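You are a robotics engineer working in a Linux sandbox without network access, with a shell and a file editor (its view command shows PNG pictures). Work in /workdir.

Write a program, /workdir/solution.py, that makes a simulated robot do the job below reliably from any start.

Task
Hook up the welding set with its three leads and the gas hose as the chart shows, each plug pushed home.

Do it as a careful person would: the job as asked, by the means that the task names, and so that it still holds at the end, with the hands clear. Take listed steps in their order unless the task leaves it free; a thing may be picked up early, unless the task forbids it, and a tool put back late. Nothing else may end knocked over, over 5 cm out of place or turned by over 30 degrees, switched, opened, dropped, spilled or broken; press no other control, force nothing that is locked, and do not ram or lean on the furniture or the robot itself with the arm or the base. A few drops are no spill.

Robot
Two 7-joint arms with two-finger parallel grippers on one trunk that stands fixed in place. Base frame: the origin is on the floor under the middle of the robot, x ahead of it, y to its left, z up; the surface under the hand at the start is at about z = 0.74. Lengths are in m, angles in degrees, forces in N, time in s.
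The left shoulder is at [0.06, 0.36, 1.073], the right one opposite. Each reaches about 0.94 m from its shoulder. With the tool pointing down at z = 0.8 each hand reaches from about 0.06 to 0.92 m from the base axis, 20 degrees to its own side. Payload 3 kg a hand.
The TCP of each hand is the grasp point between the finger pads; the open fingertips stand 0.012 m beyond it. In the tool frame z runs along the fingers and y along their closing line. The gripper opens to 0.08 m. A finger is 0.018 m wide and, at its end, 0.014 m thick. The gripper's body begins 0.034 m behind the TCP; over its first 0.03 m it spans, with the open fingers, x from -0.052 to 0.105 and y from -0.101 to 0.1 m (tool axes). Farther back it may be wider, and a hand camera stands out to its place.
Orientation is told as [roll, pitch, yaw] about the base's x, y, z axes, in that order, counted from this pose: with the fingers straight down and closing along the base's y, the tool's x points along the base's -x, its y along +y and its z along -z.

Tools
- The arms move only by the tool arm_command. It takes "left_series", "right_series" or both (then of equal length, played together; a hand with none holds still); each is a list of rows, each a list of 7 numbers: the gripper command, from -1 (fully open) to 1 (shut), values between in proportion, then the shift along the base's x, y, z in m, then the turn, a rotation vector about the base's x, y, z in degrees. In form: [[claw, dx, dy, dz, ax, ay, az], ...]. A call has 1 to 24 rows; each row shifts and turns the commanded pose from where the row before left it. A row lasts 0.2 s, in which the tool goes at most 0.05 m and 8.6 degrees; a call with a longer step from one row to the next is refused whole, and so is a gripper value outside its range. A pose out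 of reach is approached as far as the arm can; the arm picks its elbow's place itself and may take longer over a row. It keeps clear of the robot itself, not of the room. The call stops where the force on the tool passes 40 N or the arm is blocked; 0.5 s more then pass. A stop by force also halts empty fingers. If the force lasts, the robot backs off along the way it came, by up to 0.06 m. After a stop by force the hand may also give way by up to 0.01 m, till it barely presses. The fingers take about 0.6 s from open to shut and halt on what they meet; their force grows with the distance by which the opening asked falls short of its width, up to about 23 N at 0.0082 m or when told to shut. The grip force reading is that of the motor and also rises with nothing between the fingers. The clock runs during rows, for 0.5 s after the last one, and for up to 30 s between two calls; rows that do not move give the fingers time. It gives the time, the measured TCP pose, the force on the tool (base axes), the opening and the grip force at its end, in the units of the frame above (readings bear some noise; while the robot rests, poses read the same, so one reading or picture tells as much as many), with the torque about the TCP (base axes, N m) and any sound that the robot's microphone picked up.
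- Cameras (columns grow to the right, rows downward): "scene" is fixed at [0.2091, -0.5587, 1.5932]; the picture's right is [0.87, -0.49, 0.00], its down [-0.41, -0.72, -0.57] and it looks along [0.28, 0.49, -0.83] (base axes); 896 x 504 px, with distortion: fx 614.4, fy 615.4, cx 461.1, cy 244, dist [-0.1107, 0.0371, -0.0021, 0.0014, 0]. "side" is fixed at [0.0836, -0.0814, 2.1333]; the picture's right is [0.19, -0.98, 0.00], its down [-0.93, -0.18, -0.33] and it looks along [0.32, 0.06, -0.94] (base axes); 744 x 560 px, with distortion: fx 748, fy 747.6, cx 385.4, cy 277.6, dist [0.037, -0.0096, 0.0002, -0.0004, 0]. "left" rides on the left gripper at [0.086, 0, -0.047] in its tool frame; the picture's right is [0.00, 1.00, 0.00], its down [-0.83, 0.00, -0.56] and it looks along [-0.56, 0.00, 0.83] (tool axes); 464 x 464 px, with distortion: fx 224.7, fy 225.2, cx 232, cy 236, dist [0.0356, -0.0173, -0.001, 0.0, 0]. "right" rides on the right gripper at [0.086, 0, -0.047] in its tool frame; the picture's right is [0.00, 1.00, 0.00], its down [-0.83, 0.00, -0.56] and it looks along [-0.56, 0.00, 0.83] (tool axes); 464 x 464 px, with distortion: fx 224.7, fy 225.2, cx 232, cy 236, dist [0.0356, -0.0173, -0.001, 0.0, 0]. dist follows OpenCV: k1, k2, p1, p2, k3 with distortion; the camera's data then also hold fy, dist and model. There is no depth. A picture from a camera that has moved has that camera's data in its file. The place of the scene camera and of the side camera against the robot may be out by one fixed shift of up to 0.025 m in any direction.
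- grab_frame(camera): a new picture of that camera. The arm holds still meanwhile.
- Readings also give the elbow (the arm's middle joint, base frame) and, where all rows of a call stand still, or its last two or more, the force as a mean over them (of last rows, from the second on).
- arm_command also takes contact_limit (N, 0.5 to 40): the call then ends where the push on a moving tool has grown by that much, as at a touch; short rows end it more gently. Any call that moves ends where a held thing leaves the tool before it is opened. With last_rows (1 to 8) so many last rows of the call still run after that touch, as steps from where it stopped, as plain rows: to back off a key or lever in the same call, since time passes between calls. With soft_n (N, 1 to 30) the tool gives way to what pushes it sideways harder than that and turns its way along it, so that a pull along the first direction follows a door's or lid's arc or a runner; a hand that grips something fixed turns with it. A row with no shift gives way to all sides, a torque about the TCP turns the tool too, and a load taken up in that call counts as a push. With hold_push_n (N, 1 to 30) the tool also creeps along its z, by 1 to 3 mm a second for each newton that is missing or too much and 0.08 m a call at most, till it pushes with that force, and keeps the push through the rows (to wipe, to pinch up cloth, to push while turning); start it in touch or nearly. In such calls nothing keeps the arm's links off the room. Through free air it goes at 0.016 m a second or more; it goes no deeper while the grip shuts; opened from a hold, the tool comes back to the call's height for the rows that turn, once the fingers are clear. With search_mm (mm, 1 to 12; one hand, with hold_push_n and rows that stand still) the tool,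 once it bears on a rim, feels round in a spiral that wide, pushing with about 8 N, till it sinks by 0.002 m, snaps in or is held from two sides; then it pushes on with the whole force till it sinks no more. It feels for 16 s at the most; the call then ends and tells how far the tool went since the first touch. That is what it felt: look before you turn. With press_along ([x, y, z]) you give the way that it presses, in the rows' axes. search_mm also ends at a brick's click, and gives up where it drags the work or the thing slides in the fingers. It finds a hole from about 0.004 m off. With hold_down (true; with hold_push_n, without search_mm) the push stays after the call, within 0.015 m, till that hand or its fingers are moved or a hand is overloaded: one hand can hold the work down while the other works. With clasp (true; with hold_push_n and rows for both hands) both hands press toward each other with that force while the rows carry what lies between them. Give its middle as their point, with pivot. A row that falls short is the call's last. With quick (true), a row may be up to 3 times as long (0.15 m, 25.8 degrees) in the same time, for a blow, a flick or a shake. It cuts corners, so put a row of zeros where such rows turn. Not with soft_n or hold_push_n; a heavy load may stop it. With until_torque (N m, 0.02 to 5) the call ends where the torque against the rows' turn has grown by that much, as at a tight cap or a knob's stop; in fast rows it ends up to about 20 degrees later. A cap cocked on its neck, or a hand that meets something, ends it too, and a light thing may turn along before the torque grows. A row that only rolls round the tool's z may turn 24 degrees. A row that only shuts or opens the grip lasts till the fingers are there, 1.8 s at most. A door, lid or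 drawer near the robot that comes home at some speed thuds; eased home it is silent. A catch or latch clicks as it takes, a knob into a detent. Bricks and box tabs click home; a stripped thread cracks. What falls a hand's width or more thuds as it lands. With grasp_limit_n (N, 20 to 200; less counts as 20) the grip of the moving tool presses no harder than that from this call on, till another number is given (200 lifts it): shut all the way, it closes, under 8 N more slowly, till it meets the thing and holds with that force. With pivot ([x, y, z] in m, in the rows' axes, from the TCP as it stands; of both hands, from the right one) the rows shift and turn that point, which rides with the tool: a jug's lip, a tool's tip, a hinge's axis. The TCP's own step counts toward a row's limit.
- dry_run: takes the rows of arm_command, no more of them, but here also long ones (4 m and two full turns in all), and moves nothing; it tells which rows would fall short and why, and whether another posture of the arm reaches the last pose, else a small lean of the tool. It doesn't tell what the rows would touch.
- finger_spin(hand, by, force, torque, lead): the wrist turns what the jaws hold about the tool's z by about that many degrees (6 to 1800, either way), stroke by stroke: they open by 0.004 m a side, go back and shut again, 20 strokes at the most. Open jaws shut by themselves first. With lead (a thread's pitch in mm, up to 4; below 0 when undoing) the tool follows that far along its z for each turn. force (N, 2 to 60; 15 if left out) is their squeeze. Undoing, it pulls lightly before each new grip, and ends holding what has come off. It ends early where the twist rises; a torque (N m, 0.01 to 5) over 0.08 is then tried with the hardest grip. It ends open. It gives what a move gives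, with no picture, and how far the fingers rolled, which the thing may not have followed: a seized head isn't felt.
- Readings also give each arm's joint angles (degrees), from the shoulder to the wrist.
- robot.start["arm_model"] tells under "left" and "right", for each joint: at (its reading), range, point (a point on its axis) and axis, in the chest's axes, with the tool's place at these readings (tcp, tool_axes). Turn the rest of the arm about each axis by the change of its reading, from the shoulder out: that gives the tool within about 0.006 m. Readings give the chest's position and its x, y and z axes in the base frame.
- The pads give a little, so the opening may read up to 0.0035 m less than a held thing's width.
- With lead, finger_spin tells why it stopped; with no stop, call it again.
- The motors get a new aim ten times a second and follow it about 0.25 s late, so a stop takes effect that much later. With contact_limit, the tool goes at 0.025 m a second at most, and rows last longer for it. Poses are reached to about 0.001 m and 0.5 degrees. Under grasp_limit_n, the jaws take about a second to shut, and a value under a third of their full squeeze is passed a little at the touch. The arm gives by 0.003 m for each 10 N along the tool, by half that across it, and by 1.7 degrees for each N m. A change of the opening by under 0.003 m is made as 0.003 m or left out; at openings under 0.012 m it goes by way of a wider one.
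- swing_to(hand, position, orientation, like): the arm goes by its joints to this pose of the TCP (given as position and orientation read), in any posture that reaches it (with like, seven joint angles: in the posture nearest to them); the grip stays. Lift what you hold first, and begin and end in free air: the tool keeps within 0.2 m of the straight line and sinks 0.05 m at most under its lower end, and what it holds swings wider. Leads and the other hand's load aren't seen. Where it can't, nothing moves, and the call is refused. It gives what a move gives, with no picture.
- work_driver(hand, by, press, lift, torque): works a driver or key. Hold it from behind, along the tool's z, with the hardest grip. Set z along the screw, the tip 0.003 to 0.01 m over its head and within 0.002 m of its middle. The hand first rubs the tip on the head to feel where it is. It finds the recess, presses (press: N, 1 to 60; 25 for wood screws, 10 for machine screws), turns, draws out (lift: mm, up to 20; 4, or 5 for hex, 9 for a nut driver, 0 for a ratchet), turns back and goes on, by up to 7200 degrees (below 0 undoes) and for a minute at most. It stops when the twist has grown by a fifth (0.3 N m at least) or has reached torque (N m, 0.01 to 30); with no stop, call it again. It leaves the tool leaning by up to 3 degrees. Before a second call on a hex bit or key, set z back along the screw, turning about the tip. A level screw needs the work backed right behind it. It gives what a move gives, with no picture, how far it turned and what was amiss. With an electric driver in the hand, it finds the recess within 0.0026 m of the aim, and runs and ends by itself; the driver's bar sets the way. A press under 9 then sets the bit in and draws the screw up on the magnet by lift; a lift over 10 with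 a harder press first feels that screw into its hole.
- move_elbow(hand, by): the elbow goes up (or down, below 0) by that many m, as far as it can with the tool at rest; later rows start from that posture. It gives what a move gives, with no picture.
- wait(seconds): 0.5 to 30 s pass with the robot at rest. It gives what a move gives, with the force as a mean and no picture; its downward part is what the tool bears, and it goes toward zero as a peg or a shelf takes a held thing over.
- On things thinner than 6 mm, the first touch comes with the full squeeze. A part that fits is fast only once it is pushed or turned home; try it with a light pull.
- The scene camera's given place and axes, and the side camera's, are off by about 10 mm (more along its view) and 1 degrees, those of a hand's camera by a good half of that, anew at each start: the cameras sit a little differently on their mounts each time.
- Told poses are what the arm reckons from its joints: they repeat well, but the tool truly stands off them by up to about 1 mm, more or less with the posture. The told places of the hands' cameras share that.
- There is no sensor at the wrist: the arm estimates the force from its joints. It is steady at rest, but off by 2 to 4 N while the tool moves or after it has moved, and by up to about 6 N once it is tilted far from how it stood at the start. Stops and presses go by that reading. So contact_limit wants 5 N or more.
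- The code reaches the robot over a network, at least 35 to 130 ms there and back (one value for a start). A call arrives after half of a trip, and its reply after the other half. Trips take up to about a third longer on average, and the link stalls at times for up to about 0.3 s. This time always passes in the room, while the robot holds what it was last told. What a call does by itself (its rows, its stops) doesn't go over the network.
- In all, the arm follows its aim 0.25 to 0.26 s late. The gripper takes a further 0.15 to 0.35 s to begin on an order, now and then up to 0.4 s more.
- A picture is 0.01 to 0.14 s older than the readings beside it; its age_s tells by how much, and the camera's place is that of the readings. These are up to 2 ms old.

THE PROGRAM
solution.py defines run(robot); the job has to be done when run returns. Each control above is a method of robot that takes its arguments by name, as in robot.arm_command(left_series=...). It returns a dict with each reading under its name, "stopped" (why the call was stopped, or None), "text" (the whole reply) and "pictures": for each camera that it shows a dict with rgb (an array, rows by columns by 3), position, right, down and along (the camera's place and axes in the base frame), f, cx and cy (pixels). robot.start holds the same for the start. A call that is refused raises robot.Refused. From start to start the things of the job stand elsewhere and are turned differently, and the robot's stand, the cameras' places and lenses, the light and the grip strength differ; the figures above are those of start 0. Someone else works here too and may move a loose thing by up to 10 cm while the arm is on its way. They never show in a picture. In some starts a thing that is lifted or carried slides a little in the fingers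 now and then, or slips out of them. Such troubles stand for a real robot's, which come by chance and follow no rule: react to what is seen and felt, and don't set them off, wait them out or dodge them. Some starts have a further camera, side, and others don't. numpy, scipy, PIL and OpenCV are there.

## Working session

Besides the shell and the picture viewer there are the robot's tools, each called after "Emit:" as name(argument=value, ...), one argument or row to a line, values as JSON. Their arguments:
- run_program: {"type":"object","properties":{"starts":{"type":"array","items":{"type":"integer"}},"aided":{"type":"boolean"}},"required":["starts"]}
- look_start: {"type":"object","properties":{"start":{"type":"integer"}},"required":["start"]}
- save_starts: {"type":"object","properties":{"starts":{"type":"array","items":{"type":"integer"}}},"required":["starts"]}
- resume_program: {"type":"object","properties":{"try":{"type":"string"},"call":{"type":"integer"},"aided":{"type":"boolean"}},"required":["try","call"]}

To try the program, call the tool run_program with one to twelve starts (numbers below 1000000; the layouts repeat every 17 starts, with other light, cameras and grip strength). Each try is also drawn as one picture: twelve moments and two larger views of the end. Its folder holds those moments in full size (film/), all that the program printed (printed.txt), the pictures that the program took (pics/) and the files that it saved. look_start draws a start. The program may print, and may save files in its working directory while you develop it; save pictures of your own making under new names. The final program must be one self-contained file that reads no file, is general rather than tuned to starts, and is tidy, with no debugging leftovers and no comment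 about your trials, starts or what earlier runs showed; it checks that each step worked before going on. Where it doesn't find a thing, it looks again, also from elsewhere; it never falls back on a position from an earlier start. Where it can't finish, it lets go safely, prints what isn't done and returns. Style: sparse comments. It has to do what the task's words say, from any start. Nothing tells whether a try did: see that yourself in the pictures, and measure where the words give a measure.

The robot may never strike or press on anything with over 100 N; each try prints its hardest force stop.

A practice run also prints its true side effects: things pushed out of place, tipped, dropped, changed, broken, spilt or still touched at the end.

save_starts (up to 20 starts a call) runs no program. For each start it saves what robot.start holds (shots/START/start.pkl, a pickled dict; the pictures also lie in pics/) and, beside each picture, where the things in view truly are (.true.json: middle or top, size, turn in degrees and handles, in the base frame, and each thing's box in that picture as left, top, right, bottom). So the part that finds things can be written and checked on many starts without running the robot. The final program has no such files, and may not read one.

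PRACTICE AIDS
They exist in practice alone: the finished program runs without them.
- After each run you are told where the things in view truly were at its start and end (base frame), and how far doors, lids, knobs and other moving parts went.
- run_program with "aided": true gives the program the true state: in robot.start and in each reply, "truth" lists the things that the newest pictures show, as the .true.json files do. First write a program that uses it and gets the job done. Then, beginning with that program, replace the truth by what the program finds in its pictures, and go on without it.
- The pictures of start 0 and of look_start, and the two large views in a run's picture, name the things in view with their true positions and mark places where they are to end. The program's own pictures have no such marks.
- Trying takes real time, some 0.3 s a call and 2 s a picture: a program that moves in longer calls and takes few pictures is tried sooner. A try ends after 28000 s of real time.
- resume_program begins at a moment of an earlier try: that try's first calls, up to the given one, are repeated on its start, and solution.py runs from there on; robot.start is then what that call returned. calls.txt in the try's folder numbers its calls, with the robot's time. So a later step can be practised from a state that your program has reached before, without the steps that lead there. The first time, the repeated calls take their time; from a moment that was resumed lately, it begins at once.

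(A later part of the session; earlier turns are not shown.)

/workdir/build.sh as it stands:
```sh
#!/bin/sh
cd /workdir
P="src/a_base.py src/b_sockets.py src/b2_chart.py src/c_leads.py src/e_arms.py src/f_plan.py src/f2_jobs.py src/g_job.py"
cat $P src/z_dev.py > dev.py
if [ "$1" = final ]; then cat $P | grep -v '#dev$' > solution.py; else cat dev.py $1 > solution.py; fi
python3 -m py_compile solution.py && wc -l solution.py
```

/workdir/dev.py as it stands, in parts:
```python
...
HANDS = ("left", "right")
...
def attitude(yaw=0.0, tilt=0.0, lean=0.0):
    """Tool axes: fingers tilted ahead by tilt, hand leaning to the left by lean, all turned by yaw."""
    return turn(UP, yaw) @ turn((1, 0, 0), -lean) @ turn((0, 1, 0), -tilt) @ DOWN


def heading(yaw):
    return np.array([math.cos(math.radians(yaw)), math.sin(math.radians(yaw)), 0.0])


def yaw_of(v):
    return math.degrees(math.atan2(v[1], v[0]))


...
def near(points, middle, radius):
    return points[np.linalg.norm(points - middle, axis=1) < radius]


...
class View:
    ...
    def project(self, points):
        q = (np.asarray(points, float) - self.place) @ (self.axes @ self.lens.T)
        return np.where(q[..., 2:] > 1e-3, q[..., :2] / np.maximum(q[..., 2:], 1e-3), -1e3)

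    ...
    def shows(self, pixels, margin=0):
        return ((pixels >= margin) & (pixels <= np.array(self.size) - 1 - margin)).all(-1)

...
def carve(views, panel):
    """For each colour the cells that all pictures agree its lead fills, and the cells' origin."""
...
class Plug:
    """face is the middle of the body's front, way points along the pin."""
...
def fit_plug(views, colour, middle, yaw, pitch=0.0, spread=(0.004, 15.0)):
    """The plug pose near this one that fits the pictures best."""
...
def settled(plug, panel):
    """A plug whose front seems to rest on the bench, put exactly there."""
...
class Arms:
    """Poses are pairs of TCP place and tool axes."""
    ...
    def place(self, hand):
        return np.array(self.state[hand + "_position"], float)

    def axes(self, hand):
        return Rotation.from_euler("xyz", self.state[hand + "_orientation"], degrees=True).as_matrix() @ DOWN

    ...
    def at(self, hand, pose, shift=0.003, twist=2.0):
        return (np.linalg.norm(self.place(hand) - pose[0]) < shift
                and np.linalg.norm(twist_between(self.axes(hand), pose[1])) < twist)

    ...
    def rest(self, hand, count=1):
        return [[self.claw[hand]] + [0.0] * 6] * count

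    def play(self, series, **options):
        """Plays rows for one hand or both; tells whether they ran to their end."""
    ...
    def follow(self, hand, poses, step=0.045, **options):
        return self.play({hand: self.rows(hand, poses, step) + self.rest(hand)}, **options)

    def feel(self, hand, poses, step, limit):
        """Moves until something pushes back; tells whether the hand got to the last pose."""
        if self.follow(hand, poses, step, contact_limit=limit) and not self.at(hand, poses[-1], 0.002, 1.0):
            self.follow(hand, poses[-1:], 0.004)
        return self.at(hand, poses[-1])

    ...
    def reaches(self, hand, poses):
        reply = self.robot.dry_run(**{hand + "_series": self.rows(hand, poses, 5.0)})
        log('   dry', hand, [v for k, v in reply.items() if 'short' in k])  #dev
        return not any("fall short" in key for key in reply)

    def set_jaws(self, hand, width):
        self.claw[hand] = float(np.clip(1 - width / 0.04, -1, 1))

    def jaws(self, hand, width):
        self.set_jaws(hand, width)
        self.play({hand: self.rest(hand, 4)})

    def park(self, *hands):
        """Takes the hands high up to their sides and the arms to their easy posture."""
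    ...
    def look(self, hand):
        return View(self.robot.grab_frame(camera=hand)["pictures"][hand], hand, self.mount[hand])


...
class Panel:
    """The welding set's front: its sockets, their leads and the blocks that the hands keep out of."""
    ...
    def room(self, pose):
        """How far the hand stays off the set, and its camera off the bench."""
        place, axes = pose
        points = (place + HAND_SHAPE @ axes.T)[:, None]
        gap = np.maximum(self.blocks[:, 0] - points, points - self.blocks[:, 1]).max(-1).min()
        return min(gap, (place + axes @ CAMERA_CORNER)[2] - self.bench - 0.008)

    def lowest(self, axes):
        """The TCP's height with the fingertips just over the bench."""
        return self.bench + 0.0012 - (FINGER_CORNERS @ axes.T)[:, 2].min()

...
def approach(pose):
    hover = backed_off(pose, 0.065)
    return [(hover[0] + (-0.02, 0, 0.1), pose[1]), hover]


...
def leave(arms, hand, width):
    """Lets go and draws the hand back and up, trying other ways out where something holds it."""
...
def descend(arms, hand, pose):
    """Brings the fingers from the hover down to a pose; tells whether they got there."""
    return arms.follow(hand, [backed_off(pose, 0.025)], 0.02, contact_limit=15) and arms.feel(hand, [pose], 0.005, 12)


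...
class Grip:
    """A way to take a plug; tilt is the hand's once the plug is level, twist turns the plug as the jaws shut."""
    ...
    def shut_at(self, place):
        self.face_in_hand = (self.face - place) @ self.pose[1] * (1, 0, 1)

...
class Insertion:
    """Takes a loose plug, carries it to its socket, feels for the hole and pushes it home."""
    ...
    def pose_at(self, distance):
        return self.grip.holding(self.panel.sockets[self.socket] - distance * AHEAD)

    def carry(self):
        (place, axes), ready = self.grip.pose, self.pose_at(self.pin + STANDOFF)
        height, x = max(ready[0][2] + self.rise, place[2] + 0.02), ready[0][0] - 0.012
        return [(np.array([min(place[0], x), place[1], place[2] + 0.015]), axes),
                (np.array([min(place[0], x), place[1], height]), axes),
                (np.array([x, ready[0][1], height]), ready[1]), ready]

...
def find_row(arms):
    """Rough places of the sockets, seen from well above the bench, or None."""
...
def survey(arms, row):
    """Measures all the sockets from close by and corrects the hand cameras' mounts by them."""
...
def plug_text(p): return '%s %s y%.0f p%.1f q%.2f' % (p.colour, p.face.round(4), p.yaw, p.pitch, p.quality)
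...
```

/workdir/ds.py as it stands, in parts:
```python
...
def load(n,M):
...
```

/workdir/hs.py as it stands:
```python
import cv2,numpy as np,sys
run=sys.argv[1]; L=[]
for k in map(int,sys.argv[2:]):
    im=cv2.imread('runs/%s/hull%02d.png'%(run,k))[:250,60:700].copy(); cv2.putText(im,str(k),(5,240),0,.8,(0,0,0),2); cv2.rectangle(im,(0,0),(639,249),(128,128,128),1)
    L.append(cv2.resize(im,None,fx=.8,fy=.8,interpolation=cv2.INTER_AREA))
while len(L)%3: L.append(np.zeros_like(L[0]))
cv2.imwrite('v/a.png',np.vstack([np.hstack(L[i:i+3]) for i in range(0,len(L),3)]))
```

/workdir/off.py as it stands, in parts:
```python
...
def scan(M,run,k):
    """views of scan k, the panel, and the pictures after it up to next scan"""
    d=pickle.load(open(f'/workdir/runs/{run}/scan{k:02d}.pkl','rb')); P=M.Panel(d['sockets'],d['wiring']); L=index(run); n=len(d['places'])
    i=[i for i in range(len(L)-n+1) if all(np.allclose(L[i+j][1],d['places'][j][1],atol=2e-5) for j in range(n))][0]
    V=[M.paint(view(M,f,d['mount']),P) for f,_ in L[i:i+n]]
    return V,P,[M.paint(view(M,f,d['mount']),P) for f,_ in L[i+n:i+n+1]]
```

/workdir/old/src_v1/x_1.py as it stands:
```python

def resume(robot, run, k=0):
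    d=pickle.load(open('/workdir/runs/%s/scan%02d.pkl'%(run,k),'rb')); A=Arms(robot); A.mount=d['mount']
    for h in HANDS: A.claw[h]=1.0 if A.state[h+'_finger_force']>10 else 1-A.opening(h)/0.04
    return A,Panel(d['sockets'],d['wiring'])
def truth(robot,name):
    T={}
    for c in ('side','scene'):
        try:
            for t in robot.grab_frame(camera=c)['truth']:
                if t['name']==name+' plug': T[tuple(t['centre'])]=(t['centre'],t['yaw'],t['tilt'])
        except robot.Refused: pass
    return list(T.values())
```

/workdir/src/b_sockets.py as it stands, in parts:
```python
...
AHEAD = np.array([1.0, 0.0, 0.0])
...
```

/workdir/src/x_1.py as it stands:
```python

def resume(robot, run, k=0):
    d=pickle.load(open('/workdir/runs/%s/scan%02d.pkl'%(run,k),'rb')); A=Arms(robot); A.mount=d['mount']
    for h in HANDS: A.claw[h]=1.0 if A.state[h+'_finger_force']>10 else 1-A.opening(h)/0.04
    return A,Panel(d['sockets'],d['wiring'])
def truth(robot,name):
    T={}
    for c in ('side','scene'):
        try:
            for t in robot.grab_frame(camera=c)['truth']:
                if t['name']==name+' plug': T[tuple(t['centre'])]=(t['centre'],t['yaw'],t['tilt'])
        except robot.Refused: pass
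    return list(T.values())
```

Emit:
resume_program(
  try="runs/021_start8",
  call=62,
  aided=true,
)

```text
start 8: the program ran to its end; ended at 163 s after 47 calls; force stops 0; side effects: ws red b is still touched; picture: runs/023_start8/film.png
truly, at the start (base frame, m): black lead middle [0.4, 0.185, 0.746]; black plug middle [0.522, 0.195, 0.75], turned -111.0 degrees; black plug middle [0.485, 0.098, 0.75], turned -111.0 degrees; red lead middle [0.477, 0.047, 0.756]; red plug middle [0.572, 0.117, 0.751], turned -79.0 degrees; red plug middle [0.595, 0.015, 0.753], turned -77.0 degrees; yellow lead middle [0.464, -0.129, 0.745]; yellow plug middle [0.556, -0.053, 0.75], turned -74.0 degrees; yellow plug middle [0.585, -0.153, 0.75], turned -74.0 degrees; blue hose middle [0.41, -0.27, 0.745]; blue plug middle [0.499, -0.186, 0.748], turned -72.0 degrees; blue plug middle [0.532, -0.284, 0.748], turned -71.0 degrees
truly, at the end (base frame, m): black lead middle [0.4, 0.185, 0.746]; black plug middle [0.522, 0.195, 0.75], turned -111.0 degrees; black plug middle [0.485, 0.097, 0.75], turned -112.0 degrees; red lead middle [0.511, -0.056, 0.771]; red plug middle [0.573, 0.072, 0.751], turned -45.0 degrees; red plug middle [0.644, -0.117, 0.793], turned -90.0 degrees; yellow lead middle [0.464, -0.129, 0.745]; yellow plug middle [0.556, -0.053, 0.75], turned -74.0 degrees; yellow plug middle [0.585, -0.153, 0.75], turned -74.0 degrees; blue hose middle [0.41, -0.27, 0.745]; blue plug middle [0.499, -0.186, 0.748], turned -72.0 degrees; blue plug middle [0.532, -0.284, 0.748], turned -71.0 degrees; job card middle [0.21, 0.72, 0.96], turned 0.0 degrees; long rib middle [0.62, -0.474, 0.769], turned 0.0 degrees; long apron middle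 [0.62, -0.508, 0.769], turned 0.0 degrees; long rib middle [0.62, -0.542, 0.769], turned 0.0 degrees
start [0. 0. 0.] [-0.6, -1.0, 0.9] [0.01, -0.19, 0.13]
-3 [-1.  -2.6] x9.3 F[-0.  2.  1.] | [ 0.  -2.9] x9.5 F[-2. -2.  2.] | [ 2.2 -3.3] x7.7 F[-9. -1.  2.]
-2 [-1.2 -2.3] x8.0 F[-6. -0. -0.] | [ 0.2 -2.5] x8.2 F[-4.  1.  1.] | [ 1.7 -2.1] x7.9 F[-7. -1. -0.]
-1 [-1.2 -1.8] x8.0 F[-8.  0.  3.] | [-0.1 -1.2] x8.1 F[-6.  0. -1.] | [ 1.7 -1.1] x7.7 F[-6.  0.  3.]
0 [-1.  -0.6] x7.9 F[-10.   2.  -0.] | [ 0.1 -0.5] x8.0 F[-6. -1.  1.] | [ 1.8 -0.7] x7.9 F[-10.  -1.   0.]
1 [-1.2  0.3] x8.0 F[-8. -3.  1.] | [0.3 1.3] x7.9 F[-7.  0.  0.] | [2.3 0.5] x7.8 F[-7. -2.  1.]
[([0.573, 0.072, 0.751], -45.0, 90), ([0.644, -0.117, 0.793], -90.0, 96)]
```

```bash
cd /workdir && cat > /tmp/x.py <<'E'
exec(open('/workdir/src/x_1.py').read())
def run(robot):
    A,P=resume(robot,'021_start8'); h='left'; k=5
    s=P.sockets[k]
    for n,(dx,dy,dz,yaw,tilt) in enumerate([(-0.04,0.14,0.15,-90,25),(-0.06,0.16,0.12,-75,20),(-0.125,0.18,0.05,-60,20),(-0.11,0.18,0.03,-45,25)]):
        pose=(s+(dx,dy,dz),attitude(yaw,tilt))
        print(n,'room',P.room(pose).round(3))
        path=[(pose[0]+(-0.03,0.08,0.08),pose[1]),pose]
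        print(A.reaches(h,path), A.follow(h,path,0.03), A.at(h,pose), A.state[h+'_joint angles'])
        v=A.look(h); pickle.dump(v,open('v%d.pkl'%n,'wb'))
        u=v.project(s-0.02*AHEAD).astype(int)
        im=v.rgb[::-1,::-1,::-1]; c=463-u
        crop=cv2.resize(cv2.getRectSubPix(np.ascontiguousarray(im),(116,116),(float(c[0]),float(c[1]))),(464,464),interpolation=cv2.INTER_CUBIC)
        cv2.imwrite('o%d.png'%n,np.vstack([im,crop]))
        A.follow(h,path[:1],0.03)
    cv2.imwrite('/workdir/v/a.png',np.hstack([cv2.imread('o%d.png'%n) for n in range(4)]))
    cv2.imwrite('all.png',np.hstack([cv2.imread('o%d.png'%n) for n in range(4)]))
E
./build.sh /tmp/x.py; cat src/b_sockets.py
```

```text
1100 solution.py


# Sockets: a brass ring inside a printed white ring

RING_RADIUS, BRASS_RADIUS, HOLE_RADII = 0.0159, 0.0097, (0.0042, 0.0064)
AHEAD = np.array([1.0, 0.0, 0.0])


def socket_pattern(step, blur, hole):
    half = int(round(0.0185 / step))
    fine = (np.arange(-half * 4 - 1.5, half * 4 + 2)) * step / 4
    radius = np.hypot(*np.meshgrid(fine, fine))
    pattern = ((np.abs(radius - RING_RADIUS) < 0.00065) | ((radius > hole) & (radius < BRASS_RADIUS)))
    pattern = cv2.resize(pattern.astype(np.float32), (2 * half + 1,) * 2, interpolation=cv2.INTER_AREA)
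    return cv2.GaussianBlur(pattern, (0, 0), blur / step)


def panel_grid(middle, normal, across, upward):
    left = np.cross(UP, normal)
    return middle + across[None, :, None] * left + upward[:, None, None] * UP


def brightness(view):
    return view.rgb[..., :2].astype(np.float32).mean(-1)


def centre_socket(view, guess, normal, reach):
    """Match quality and picture position of the socket that is expected near guess."""
    step, pixel = 0.0005, view.project(guess)
    if not view.shows(pixel, 12):
        return 0.0, pixel
    blur = 0.7 * np.linalg.norm(guess - view.place) / view.focal
    patterns = [socket_pattern(step, blur, hole) for hole in HOLE_RADII]
    half = len(patterns[0]) // 2 + int(reach / step)
    span = np.arange(-half, half + 1) * step
    patch = view.sample(brightness(view), panel_grid(guess, normal, span, span))
    match = max((cv2.matchTemplate(patch, pattern, cv2.TM_CCOEFF_NORMED) for pattern in patterns), key=np.max)
    row, col = np.unravel_index(match.argmax(), match.shape)
    if not (0 < row < len(match) - 1 and 0 < col < len(match) - 1):
        return 0.0, pixel
    offset = []
    for index, (a, b, c) in ((col, match[row, col - 1:col + 2]), (row, match[row - 1:row + 2, col])):
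        offset.append((index - len(match) // 2 + 0.5 * (a - c) / min(a - 2 * b + c, -1e-9)) * step)
    point = panel_grid(guess, normal, np.array(offset[:1]), np.array(offset[1:]))[0, 0]
    return float(match[row, col]), view.project(point)


def spot_sockets(view, nearest, farthest):
    """Rough places of the sockets in a picture that lie between these x."""
    step, height, gray = 0.00125, TABLE_Z + SOCKET_RISE, brightness(view)
    xs, ys = np.arange(nearest, farthest, 0.002), np.arange(-0.4, 0.4, step)
    scores = []
    for x in xs:
        middle = np.array([x, view.place[1], height])
        pattern = socket_pattern(step, 0.8 * np.linalg.norm(middle - view.place) / view.focal, np.mean(HOLE_RADII))
        span = (np.arange(len(pattern)) - len(pattern) // 2) * step
        strip = view.sample(gray, panel_grid(middle, AHEAD, ys, span))
        scores.append(np.pad(cv2.matchTemplate(strip, pattern, cv2.TM_CCOEFF_NORMED)[0], len(pattern) // 2))
    scores = np.array(scores)
    peaks = (scores == ndimage.maximum_filter(scores, (19, 29))) & (scores > 0.6)
    rough = [np.array([xs[i], view.place[1] + ys[j], height]) for i, j in zip(*np.nonzero(peaks))]
    return [point for point in rough if centre_socket(view, point, AHEAD, 0.003)[0] > 0.78]


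def merge_sockets(points):
    """Sightings merged into one row, from left to right."""
    points = np.array(points)
    points = points[np.abs(points[:, 0] - np.median(points[:, 0])) < 0.045]
    points = points[np.argsort(-points[:, 1])]
    groups = np.split(points, np.nonzero(-np.diff(points[:, 1]) > 0.025)[0] + 1)
    return np.array([np.median(group, 0) for group in groups])


def row_normal(sockets):
    slope = np.polyfit(sockets[:, 1], sockets[:, 0], 1)[0]
    return unit([1.0, -slope, 0.0])


def adjust(views, sockets):
    """Fits the sockets' places and both cameras' mounts to all sightings; keeps the sockets that were seen often."""
    mounts = {hand: np.zeros(6) for hand in HANDS}
    spread = np.array([0.006] * 3 + [0.012] * 3)
    for reach, least in ((0.016, 0.7), (0.004, 0.82)):
        normal = AHEAD if reach > 0.01 else row_normal(sockets)
        seen = []
        for view in views:
            view.remount(mounts[view.hand])
            found = [(k, *centre_socket(view, socket, normal, reach)) for k, socket in enumerate(sockets)]
            found = [(k, pixel) for k, quality, pixel in found if quality > least]
            if found:
                seen.append((view, [k for k, _ in found], np.array([pixel for _, pixel in found])))
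        first = sockets

        def errors(values):
            points = values[12:].reshape(-1, 3)
            parts = [values[:6] / spread, values[6:12] / spread, (points - first).ravel() / 0.03]
            for view, which, pixels in seen:
                view.remount(values[:6] if view.hand == HANDS[0] else values[6:12])
                scale = np.linalg.norm(points[which] - view.place, axis=1)[:, None] / view.focal
                parts.append(((view.project(points[which]) - pixels) / (0.3 + 0.0004 / scale)).ravel())
            return np.concatenate(parts)

        start = np.concatenate([mounts[hand] for hand in HANDS] + [sockets.ravel()])
        fit = least_squares(errors, start, loss="soft_l1", f_scale=2.0, x_scale=0.001)
        mounts = dict(zip(HANDS, (fit.x[:6], fit.x[6:12])))
        sockets = fit.x[12:].reshape(-1, 3)
    sightings = Counter(k for _, which, _ in seen for k in which)
    log('sockets', sockets, sightings, np.sqrt(np.mean(fit.fun ** 2)), mounts)  #dev
    return sockets[[sightings[k] >= 4 for k in range(len(sockets))]], mounts
```

Emit:
resume_program(
  try="runs/021_start8",
  call=62,
  aided=false,
)

```text
start 8: the program crashed; ended at 106 s after 3 calls; force stops 0; side effects: ws red b is still touched; picture: runs/024_start8/film.png
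truly, at the start (base frame, m): black lead middle [0.4, 0.185, 0.746]; black plug middle [0.522, 0.195, 0.75], turned -111.0 degrees; black plug middle [0.485, 0.098, 0.75], turned -111.0 degrees; red lead middle [0.477, 0.047, 0.756]; red plug middle [0.572, 0.117, 0.751], turned -79.0 degrees; red plug middle [0.595, 0.015, 0.753], turned -77.0 degrees; yellow lead middle [0.464, -0.129, 0.745]; yellow plug middle [0.556, -0.053, 0.75], turned -74.0 degrees; yellow plug middle [0.585, -0.153, 0.75], turned -74.0 degrees; blue hose middle [0.41, -0.27, 0.745]; blue plug middle [0.499, -0.186, 0.748], turned -72.0 degrees; blue plug middle [0.532, -0.284, 0.748], turned -71.0 degrees
truly, at the end (base frame, m): black lead middle [0.4, 0.185, 0.746]; black plug middle [0.522, 0.195, 0.75], turned -111.0 degrees; black plug middle [0.485, 0.097, 0.75], turned -112.0 degrees; red lead middle [0.508, -0.056, 0.775]; red plug middle [0.573, 0.072, 0.751], turned -47.0 degrees; red plug middle [0.639, -0.12, 0.791], turned -90.0 degrees; yellow lead middle [0.464, -0.129, 0.745]; yellow plug middle [0.556, -0.053, 0.75], turned -74.0 degrees; yellow plug middle [0.585, -0.153, 0.75], turned -74.0 degrees; blue hose middle [0.41, -0.27, 0.745]; blue plug middle [0.499, -0.186, 0.748], turned -72.0 degrees; blue plug middle [0.532, -0.284, 0.748], turned -71.0 degrees; long rib middle [0.62, -0.474, 0.769], turned 0.0 degrees; long apron middle [0.62, -0.508, 0.769], turned 0.0 degrees; long rib middle [0.62, -0.542, 0.769], turned 0.0 degrees
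0 room 0.005
True True True [20.4, 24.8, 7.3, 108.0, 31.2, 39.9, -86.0]
Traceback (most recent call last):
  File "solution.py", line 1093, in run
    v=A.look(h); pickle.dump(v,open('v%d.pkl'%n,'wb'))
                 ~~~~~~~~~~~^^^^^^^^^^^^^^^^^^^^^^^^^^
_pickle.PicklingError: Can't pickle <class '<run_path>.View'>: import of module '<run_path>' failed
```

```bash
cd /workdir && sed -i "s/ pickle.dump(v,open('v%d.pkl'%n,'wb'))//; s/v=A.look(h);/v=A.look(h)/" /tmp/x.py && ./build.sh /tmp/x.py; cat off.py
```

```text
1100 solution.py
import os; os.environ['run_offline']='1'
import glob,json,pickle,numpy as np,cv2
def index(run):
    L=[]
    for f in sorted(glob.glob(f'/workdir/runs/{run}/pics/*_left.json')+glob.glob(f'/workdir/runs/{run}/pics/*_right.json'),key=lambda f:int(f.split('/')[-1].split('_')[0])):
        if 'true' in f: continue
        L.append((f[:-5],np.array(json.load(open(f))['position'])))
    return L
def view(M,f,mount):
    d=json.load(open(f+'.json')); d['rgb']=cv2.imread(f+'.png')[:,:,::-1]; h=f.split('_')[-1]
    v=M.View(d,h,mount[h]); v.file=f; return v
def scan(M,run,k):
    """views of scan k, the panel, and the pictures after it up to next scan"""
    d=pickle.load(open(f'/workdir/runs/{run}/scan{k:02d}.pkl','rb')); P=M.Panel(d['sockets'],d['wiring']); L=index(run); n=len(d['places'])
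    i=[i for i in range(len(L)-n+1) if all(np.allclose(L[i+j][1],d['places'][j][1],atol=2e-5) for j in range(n))][0]
    V=[M.paint(view(M,f,d['mount']),P) for f,_ in L[i:i+n]]
    return V,P,[M.paint(view(M,f,d['mount']),P) for f,_ in L[i+n:i+n+1]]
```

Emit:
resume_program(
  try="runs/021_start8",
  call=62,
  aided=false,
)

```text
start 8: the program ran to its end; ended at 121 s after 16 calls; force stops 0; side effects: ws red b is still touched; picture: runs/025_start8/film.png
truly, at the start (base frame, m): black lead middle [0.4, 0.185, 0.746]; black plug middle [0.522, 0.195, 0.75], turned -111.0 degrees; black plug middle [0.485, 0.098, 0.75], turned -111.0 degrees; red lead middle [0.477, 0.047, 0.756]; red plug middle [0.572, 0.117, 0.751], turned -79.0 degrees; red plug middle [0.595, 0.015, 0.753], turned -77.0 degrees; yellow lead middle [0.464, -0.129, 0.745]; yellow plug middle [0.556, -0.053, 0.75], turned -74.0 degrees; yellow plug middle [0.585, -0.153, 0.75], turned -74.0 degrees; blue hose middle [0.41, -0.27, 0.745]; blue plug middle [0.499, -0.186, 0.748], turned -72.0 degrees; blue plug middle [0.532, -0.284, 0.748], turned -71.0 degrees
truly, at the end (base frame, m): black lead middle [0.4, 0.185, 0.746]; black plug middle [0.522, 0.195, 0.75], turned -111.0 degrees; black plug middle [0.485, 0.097, 0.75], turned -112.0 degrees; red lead middle [0.509, -0.055, 0.772]; red plug middle [0.574, 0.075, 0.751], turned -46.0 degrees; red plug middle [0.639, -0.12, 0.792], turned -90.0 degrees; yellow lead middle [0.464, -0.129, 0.745]; yellow plug middle [0.556, -0.053, 0.75], turned -74.0 degrees; yellow plug middle [0.585, -0.153, 0.75], turned -74.0 degrees; blue hose middle [0.41, -0.27, 0.745]; blue plug middle [0.499, -0.186, 0.748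], turned -72.0 degrees; blue plug middle [0.532, -0.284, 0.748], turned -71.0 degrees; long rib middle [0.62, -0.474, 0.769], turned 0.0 degrees; long apron middle [0.62, -0.508, 0.769], turned 0.0 degrees; long rib middle [0.62, -0.542, 0.769], turned 0.0 degrees
0 room 0.005
True True True [20.3, 24.8, 7.3, 108.0, 31.4, 40.0, -86.4]
1 room 0.008
True True True [21.8, 23.0, 7.1, 116.7, 25.2, 28.9, -67.9]
2 room 0.033
True True True [23.6, 23.5, 9.9, 131.2, 33.2, 9.7, -59.9]
3 room 0.036
True True True [22.6, 29.2, 14.2, 128.7, 49.6, -2.9, -61.3]
```

View /workdir/runs/025_start8/all.png

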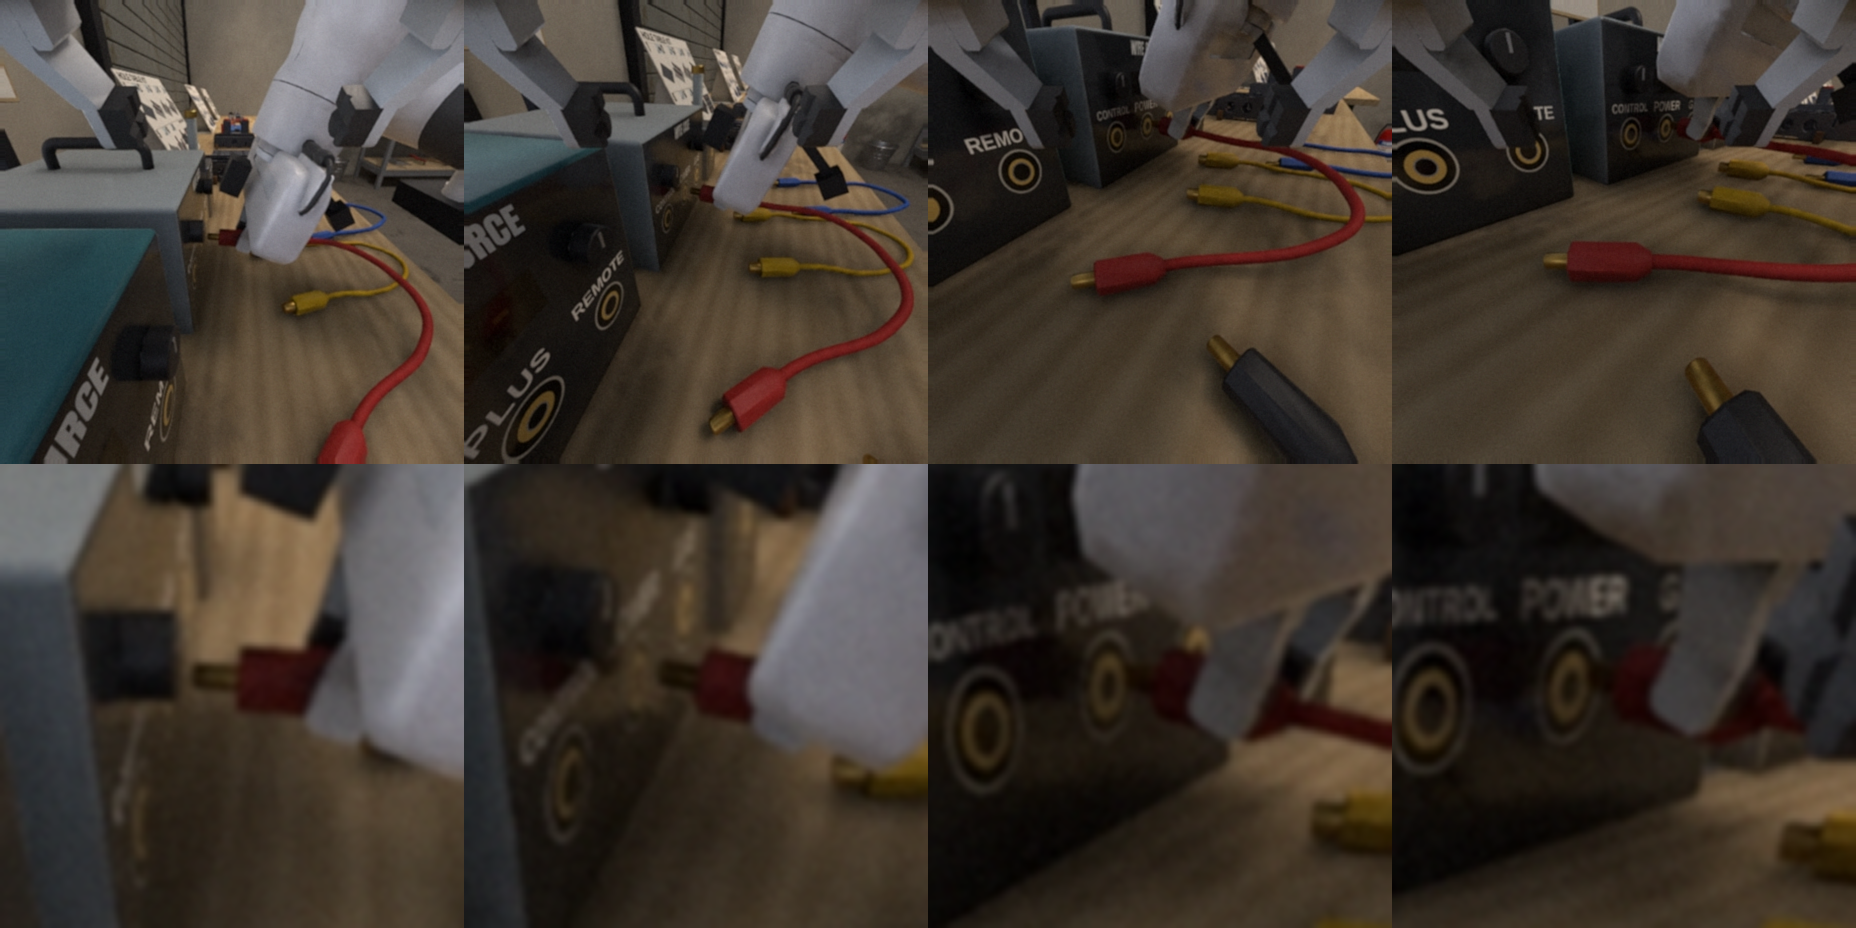

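```bash
cd /workdir
python3 - <<'E'
import off, dev as M, numpy as np, pickle
d=pickle.load(open('runs/021_start8/scan00.pkl','rb')); P=M.Panel(d['sockets'],d['wiring'])
for k in range(8):
    s=''
    for tilt in (28,25,23,18,12):
        ax=M.attitude(0,tilt)
        b=[b for b in np.arange(0.015,0.06,0.001) if P.room((P.sockets[k]+(-b,0,0.007),ax))>0.001]
        s+=' t%d:%.3f'%(tilt,b[0])
    print(k,s)
E
cat > /tmp/x.py <<'E'
exec(open('/workdir/src/x_1.py').read())
def run(robot):
    global GRIP_BACK
    A=Arms(robot); A.park(*HANDS)
    row=find_row(A); S=survey(A,row); P=Panel(S,['black','black','red','yellow','yellow','red','blue','blue'])
    h='left'; k=2
    def now():
        c,yaw,tilt=max(truth(robot,'red'),key=lambda t:t[0][1]); return np.array(c),yaw+90,tilt
    out=[]
    for n,(dy,dz) in enumerate([(0,3),(0,-3),(3,0),(0,4.5),(0,-4.5)]):
      for gb in (0.035,0.027):
        GRIP_BACK=gb
        c,yaw,_=now(); way=heading(yaw)
        plug=settled(Plug('red',c+0.014*way,way),P)
        job=Insertion(Grip(plug,28,0,0.02,P),k,P); g=job.grip
        A.set_jaws(h,g.width); A.follow(h,approach(g.pose)); descend(A,h,g.pose); A.jaws(h,0); g.shut_at(A.place(h)); F=A.state[h+'_finger_force']
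        A.feel(h,job.carry(),0.02,15)
        o=np.array([0,dy,dz])/1000; p,ax=job.pose_at(job.pin+0.003)
        A.follow(h,[(p+o,ax)],0.004); t0=A.state['time_s']
        A.play({h:A.rest(h,3)},hold_push_n=8,search_mm=5,press_along=[1,0,0])
        d=((A.place(h)-job.pose_at(0)[0])*1000).round(1); t=A.state['time_s']-t0
        A.follow(h,[(A.place(h)-0.02*AHEAD,A.axes(h))],0.004)
        T=[t for t in truth(robot,'red') if t[0][2]>0.775]
        out.append('gb%.0f off(%g,%g) F%.0f -> %s %.0fs %s'%(gb*1000,dy,dz,F,d,t,T[0][1:] if T else ''))
        goal=(P.sockets[k]+(-0.11,0.03,0),attitude(0,28)); A.follow(h,[goal],0.02); goal[0][2]=P.lowest(goal[1])+0.001; A.follow(h,[goal],0.01)
        leave(A,h,0.04); A.park(h)
    print('\n'.join(out))
E
./build.sh /tmp/x.py
```

```text
0  t28:0.015 t25:0.015 t23:0.015 t18:0.015 t12:0.019
1  t28:0.028 t25:0.031 t23:0.033 t18:0.049 t12:0.055
2  t28:0.027 t25:0.030 t23:0.032 t18:0.037 t12:0.043
3  t28:0.028 t25:0.031 t23:0.033 t18:0.049 t12:0.055
4  t28:0.027 t25:0.030 t23:0.032 t18:0.037 t12:0.043
5  t28:0.026 t25:0.030 t23:0.032 t18:0.037 t12:0.043
6  t28:0.027 t25:0.030 t23:0.032 t18:0.037 t12:0.043
7  t28:0.015 t25:0.015 t23:0.017 t18:0.022 t12:0.028
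1110 solution.py
```

Emit:
run_program(
  starts=[0,6],
  aided=true,
)

```text
start 0: the program ran to its end; ended at 463 s after 214 calls; force stops 0; side effects: none; picture: runs/026_start0/film.png
truly, at the start (base frame, m): black lead middle [0.421, 0.343, 0.746]; black plug middle [0.544, 0.336, 0.75], turned -119.0 degrees; black plug middle [0.494, 0.245, 0.75], turned -119.0 degrees; red lead middle [0.404, 0.129, 0.746]; red plug middle [0.525, 0.116, 0.75], turned -121.0 degrees; red plug middle [0.471, 0.027, 0.75], turned -121.0 degrees; yellow lead middle [0.399, -0.083, 0.745]; yellow plug middle [0.521, -0.078, 0.75], turned -113.0 degrees; yellow plug middle [0.48, -0.173, 0.75], turned -113.0 degrees; blue hose middle [0.296, -0.233, 0.745]; blue plug middle [0.419, -0.244, 0.748], turned -120.0 degrees; blue plug middle [0.367, -0.334, 0.748], turned -120.0 degrees; long rib middle [0.52, -0.524, 0.769], turned 0.0 degrees
truly, at the end (base frame, m): black lead middle [0.421, 0.343, 0.746]; black plug middle [0.544, 0.336, 0.75], turned -119.0 degrees; black plug middle [0.494, 0.245, 0.75], turned -119.0 degrees; red lead middle [0.373, 0.041, 0.746]; red plug middle [0.478, 0.099, 0.75], turned -89.0 degrees; red plug middle [0.488, -0.014, 0.75], turned -92.0 degrees; yellow lead middle [0.399, -0.085, 0.745]; yellow plug middle [0.521, -0.078, 0.75], turned -112.0 degrees; yellow plug middle [0.48, -0.173, 0.75], turned -113.0 degrees; blue hose middle [0.296, -0.233, 0.745]; blue plug middle [0.419, -0.244, 0.748], turned -120.0 degrees; blue plug middle [0.367, -0.334, 0.748], turned -120.0 degrees; job card middle [0.11, 0.67, 0.96], turned 0.0 degrees; long rib middle [0.52, -0.524, 0.769], turned 0.0 degrees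; long apron middle [0.52, -0.558, 0.769], turned 0.0 degrees; long rib middle [0.52, -0.592, 0.769], turned 0.0 degrees
gb35 off(0,3) F22 -> [-5.1  2.  -0.6] 8s (-91.0, 90)
gb27 off(0,3) F23 -> [-5.2  1.1 -0.4] 5s (-90.0, 90)
gb35 off(0,-3) F23 -> [-5.6  0.7  0.1] 5s (-90.0, 89)
gb27 off(0,-3) F23 -> [-5.   1.5 -1.9] 6s (-91.0, 92)
gb35 off(3,0) F23 -> [-4.3  0.6  1. ] 10s (-89.0, 88)
gb27 off(3,0) F23 -> [-3.9  2.1 -0.1] 9s (-92.0, 89)
gb35 off(0,4.5) F23 -> [-4.5  1.9 -0.2] 11s (-91.0, 90)
gb27 off(0,4.5) F24 -> [-4.5  1.6 -0.9] 8s (-91.0, 91)
gb35 off(0,-4.5) F23 -> [-5.1  0.1 -1. ] 6s (-89.0, 91)
gb27 off(0,-4.5) F23 -> [-5.4  0.4 -0.1] 8s (-89.0, 90)

start 6: the program ran to its end; ended at 455 s after 215 calls; force stops 0; side effects: none; picture: runs/026_start6/film.png
truly, at the start (base frame, m): black lead middle [0.498, 0.352, 0.746]; black plug middle [0.619, 0.369, 0.75], turned -107.0 degrees; black plug middle [0.589, 0.27, 0.75], turned -107.0 degrees; red lead middle [0.512, 0.129, 0.746]; red plug middle [0.611, 0.201, 0.75], turned -79.0 degrees; red plug middle [0.631, 0.099, 0.75], turned -79.0 degrees; yellow lead middle [0.46, -0.034, 0.745]; yellow plug middle [0.581, -0.029, 0.75], turned -113.0 degrees; yellow plug middle [0.54, -0.125, 0.75], turned -113.0 degrees; blue hose middle [0.432, -0.236, 0.745]; blue plug middle [0.553, -0.212, 0.748], turned -103.0 degrees; blue plug middle [0.529, -0.313, 0.748], turned -103.0 degrees
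truly, at the end (base frame, m): black lead middle [0.498, 0.352, 0.746]; black plug middle [0.619, 0.369, 0.75], turned -107.0 degrees; black plug middle [0.589, 0.27, 0.75], turned -107.0 degrees; red lead middle [0.468, 0.096, 0.746]; red plug middle [0.577, 0.151, 0.75], turned -90.0 degrees; red plug middle [0.579, 0.037, 0.75], turned -93.0 degrees; yellow lead middle [0.46, -0.034, 0.745]; yellow plug middle [0.581, -0.029, 0.75], turned -113.0 degrees; yellow plug middle [0.54, -0.125, 0.75], turned -113.0 degrees; blue hose middle [0.432, -0.236, 0.745]; blue plug middle [0.553, -0.212, 0.748], turned -103.0 degrees; blue plug middle [0.529, -0.313, 0.748], turned -103.0 degrees; job card middle [0.21, 0.72, 0.96], turned 0.0 degrees; square tube leg middle [0.445, -0.715, 0.795], turned -90.0 degrees; long apron middle [0.62, -0.508, 0.769], turned 0.0 degrees; long rib middle [0.62, -0.474, 0.769], turned 0.0 degrees
gb35 off(0,3) F30 -> [-4.  -0.1  0.9] 6s (-91.0, 87)
gb27 off(0,3) F30 -> [-4.3 -0.7 -2.3] 7s (-90.0, 92)
gb35 off(0,-3) F30 -> [-5.4 -0.8  0.9] 6s (-90.0, 88)
gb27 off(0,-3) F30 -> [-4.7 -1.  -1.4] 3s (-90.0, 91)
gb35 off(3,0) F30 -> [-4.1 -0.1 -2.1] 7s (-91.0, 92)
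gb27 off(3,0) F30 -> [-3.7 -0.2 -1.3] 5s (-91.0, 90)
gb35 off(0,4.5) F30 -> [-12.3   0.3   9.5] 17s (-91.0, 98)
gb27 off(0,4.5) F30 -> [-4.8 -0.2 -1.9] 11s (-91.0, 91)
gb35 off(0,-4.5) F30 -> [-4.3 -1.7 -0.7] 5s (-89.0, 89)
gb27 off(0,-4.5) F30 -> [-4.5 -1.2 -0.7] 6s (-89.0, 90)
```

```bash
cd /workdir && python3 hs.py 021_start4 0 1 5 6 7 12 13 14 15 17 20 26
```

```text
(no output)
```

View /workdir/v/a.png

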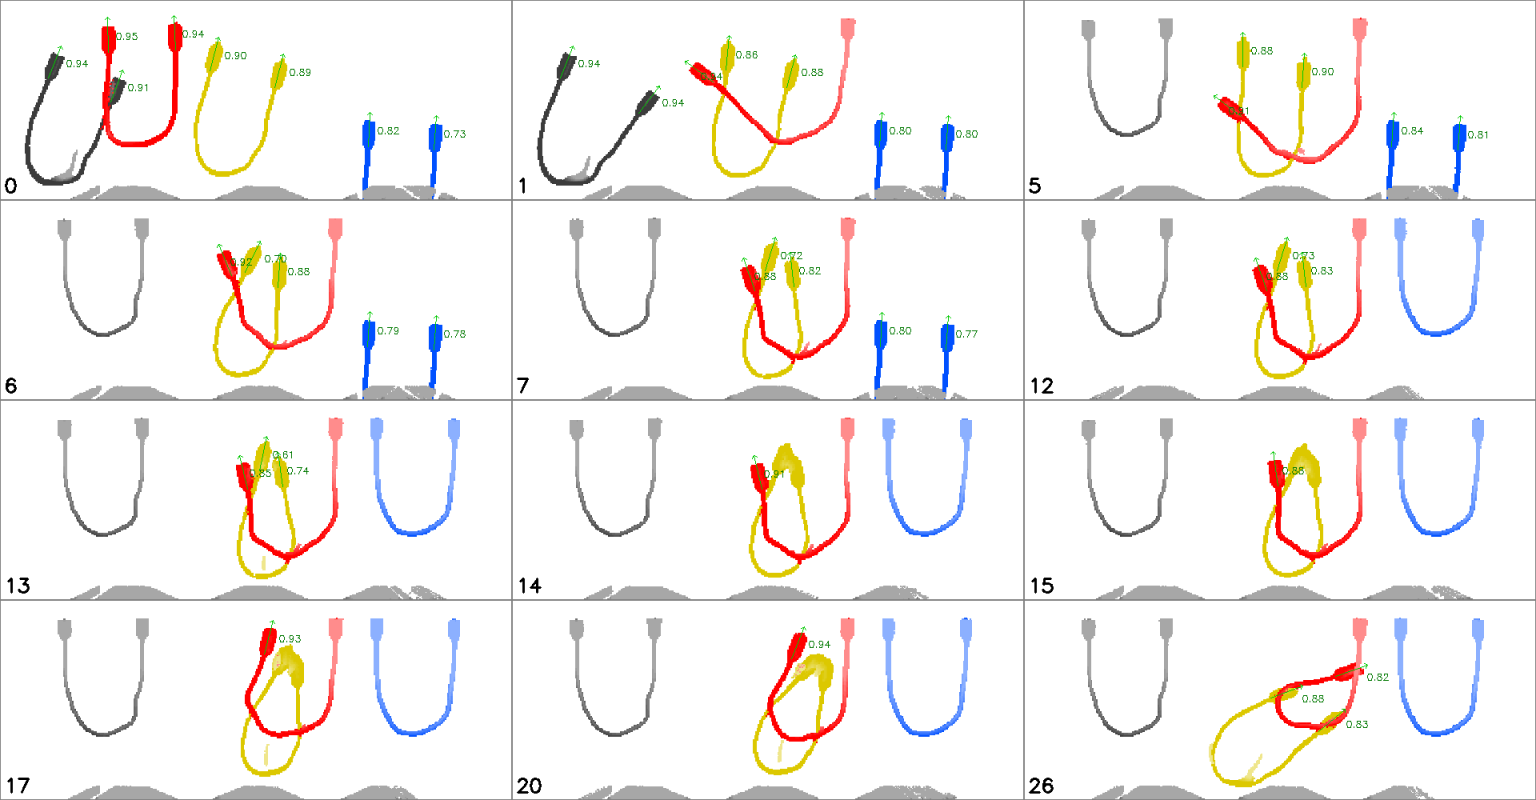

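```bash
cd /workdir && cat > /tmp/t1.py <<'E'
import sys; sys.path.insert(0,'/workdir')
import off, dev as M, numpy as np, cv2
ims=[]
for k in (13,14,17,20):
    V,P,_=off.scan(M,'021_start4',k)
    cells,origin=M.carve(V,P); c=cells['yellow']
    bulk = M.ndimage.gaussian_filter(c[::2, ::2, ::2].astype(np.float32), 0.005 / (2 * M.CELL), mode="constant")
    peaks = np.argwhere((bulk == M.ndimage.maximum_filter(bulk, 11)) & (bulk > 0.3))
    pts=origin+np.argwhere(c)*M.CELL
    for p in peaks:
        m=origin+p*2*M.CELL; yaw=M.yaw_of(np.linalg.eigh(np.cov(M.near(pts, m, 0.03)[:, :2].T))[1][:, -1])
        see=[v for v in V if v.shows(v.project(m))]
        print(k,m,round(bulk[tuple(p)],2),round(yaw),[M.plug_text(M.fit_plug(see,'yellow',m,yaw+f)) for f in (0,180)])
    a=cv2.imread('runs/021_start4/scan%02d.jpg'%k)[20:140,340:470]; ims.append(cv2.resize(a,None,fx=2.5,fy=2.5,interpolation=cv2.INTER_CUBIC))
cv2.imwrite('v/a.png',np.hstack(ims))
E
python3 /tmp/t1.py
```

```text
13 [ 0.4825 -0.082   0.751 ] 0.92 -145 ['yellow [ 0.4597 -0.0859  0.7502] y-176 p-0.8 q0.61', 'yellow [ 0.4983 -0.0812  0.7495] y8 p-2.0 q0.74']
13 [ 0.4985 -0.054   0.751 ] 0.94 173 ['yellow [ 0.484  -0.0485  0.753 ] y168 p12.9 q0.44', 'yellow [ 0.5235 -0.059   0.7502] y-12 p1.2 q0.61']
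14 [ 0.4985 -0.07    0.755 ] 0.97 -146 ['yellow [ 0.4828 -0.0581  0.7518] y163 p4.0 q0.44', 'yellow [ 0.5232 -0.0684  0.7515] y30 p9.0 q0.52']
17 [ 0.3265 -0.066   0.747 ] 0.33 99 ['yellow [ 0.3265 -0.0351  0.7454] y96 p2.6 q0.32', 'yellow [ 0.3186 -0.0643  0.7444] y-125 p5.5 q0.32']
17 [ 0.5025 -0.09    0.755 ] 0.97 67 ['yellow [ 0.5219 -0.0884  0.7453] y37 p-7.4 q0.42', 'yellow [ 0.4931 -0.1125  0.751 ] y-129 p-4.6 q0.32']
20 [ 0.4945 -0.118   0.755 ] 0.97 85 ['yellow [ 0.5086 -0.1131  0.7471] y23 p-8.1 q0.35', 'yellow [ 0.5072 -0.1296  0.7467] y-46 p-6.0 q0.44']
```

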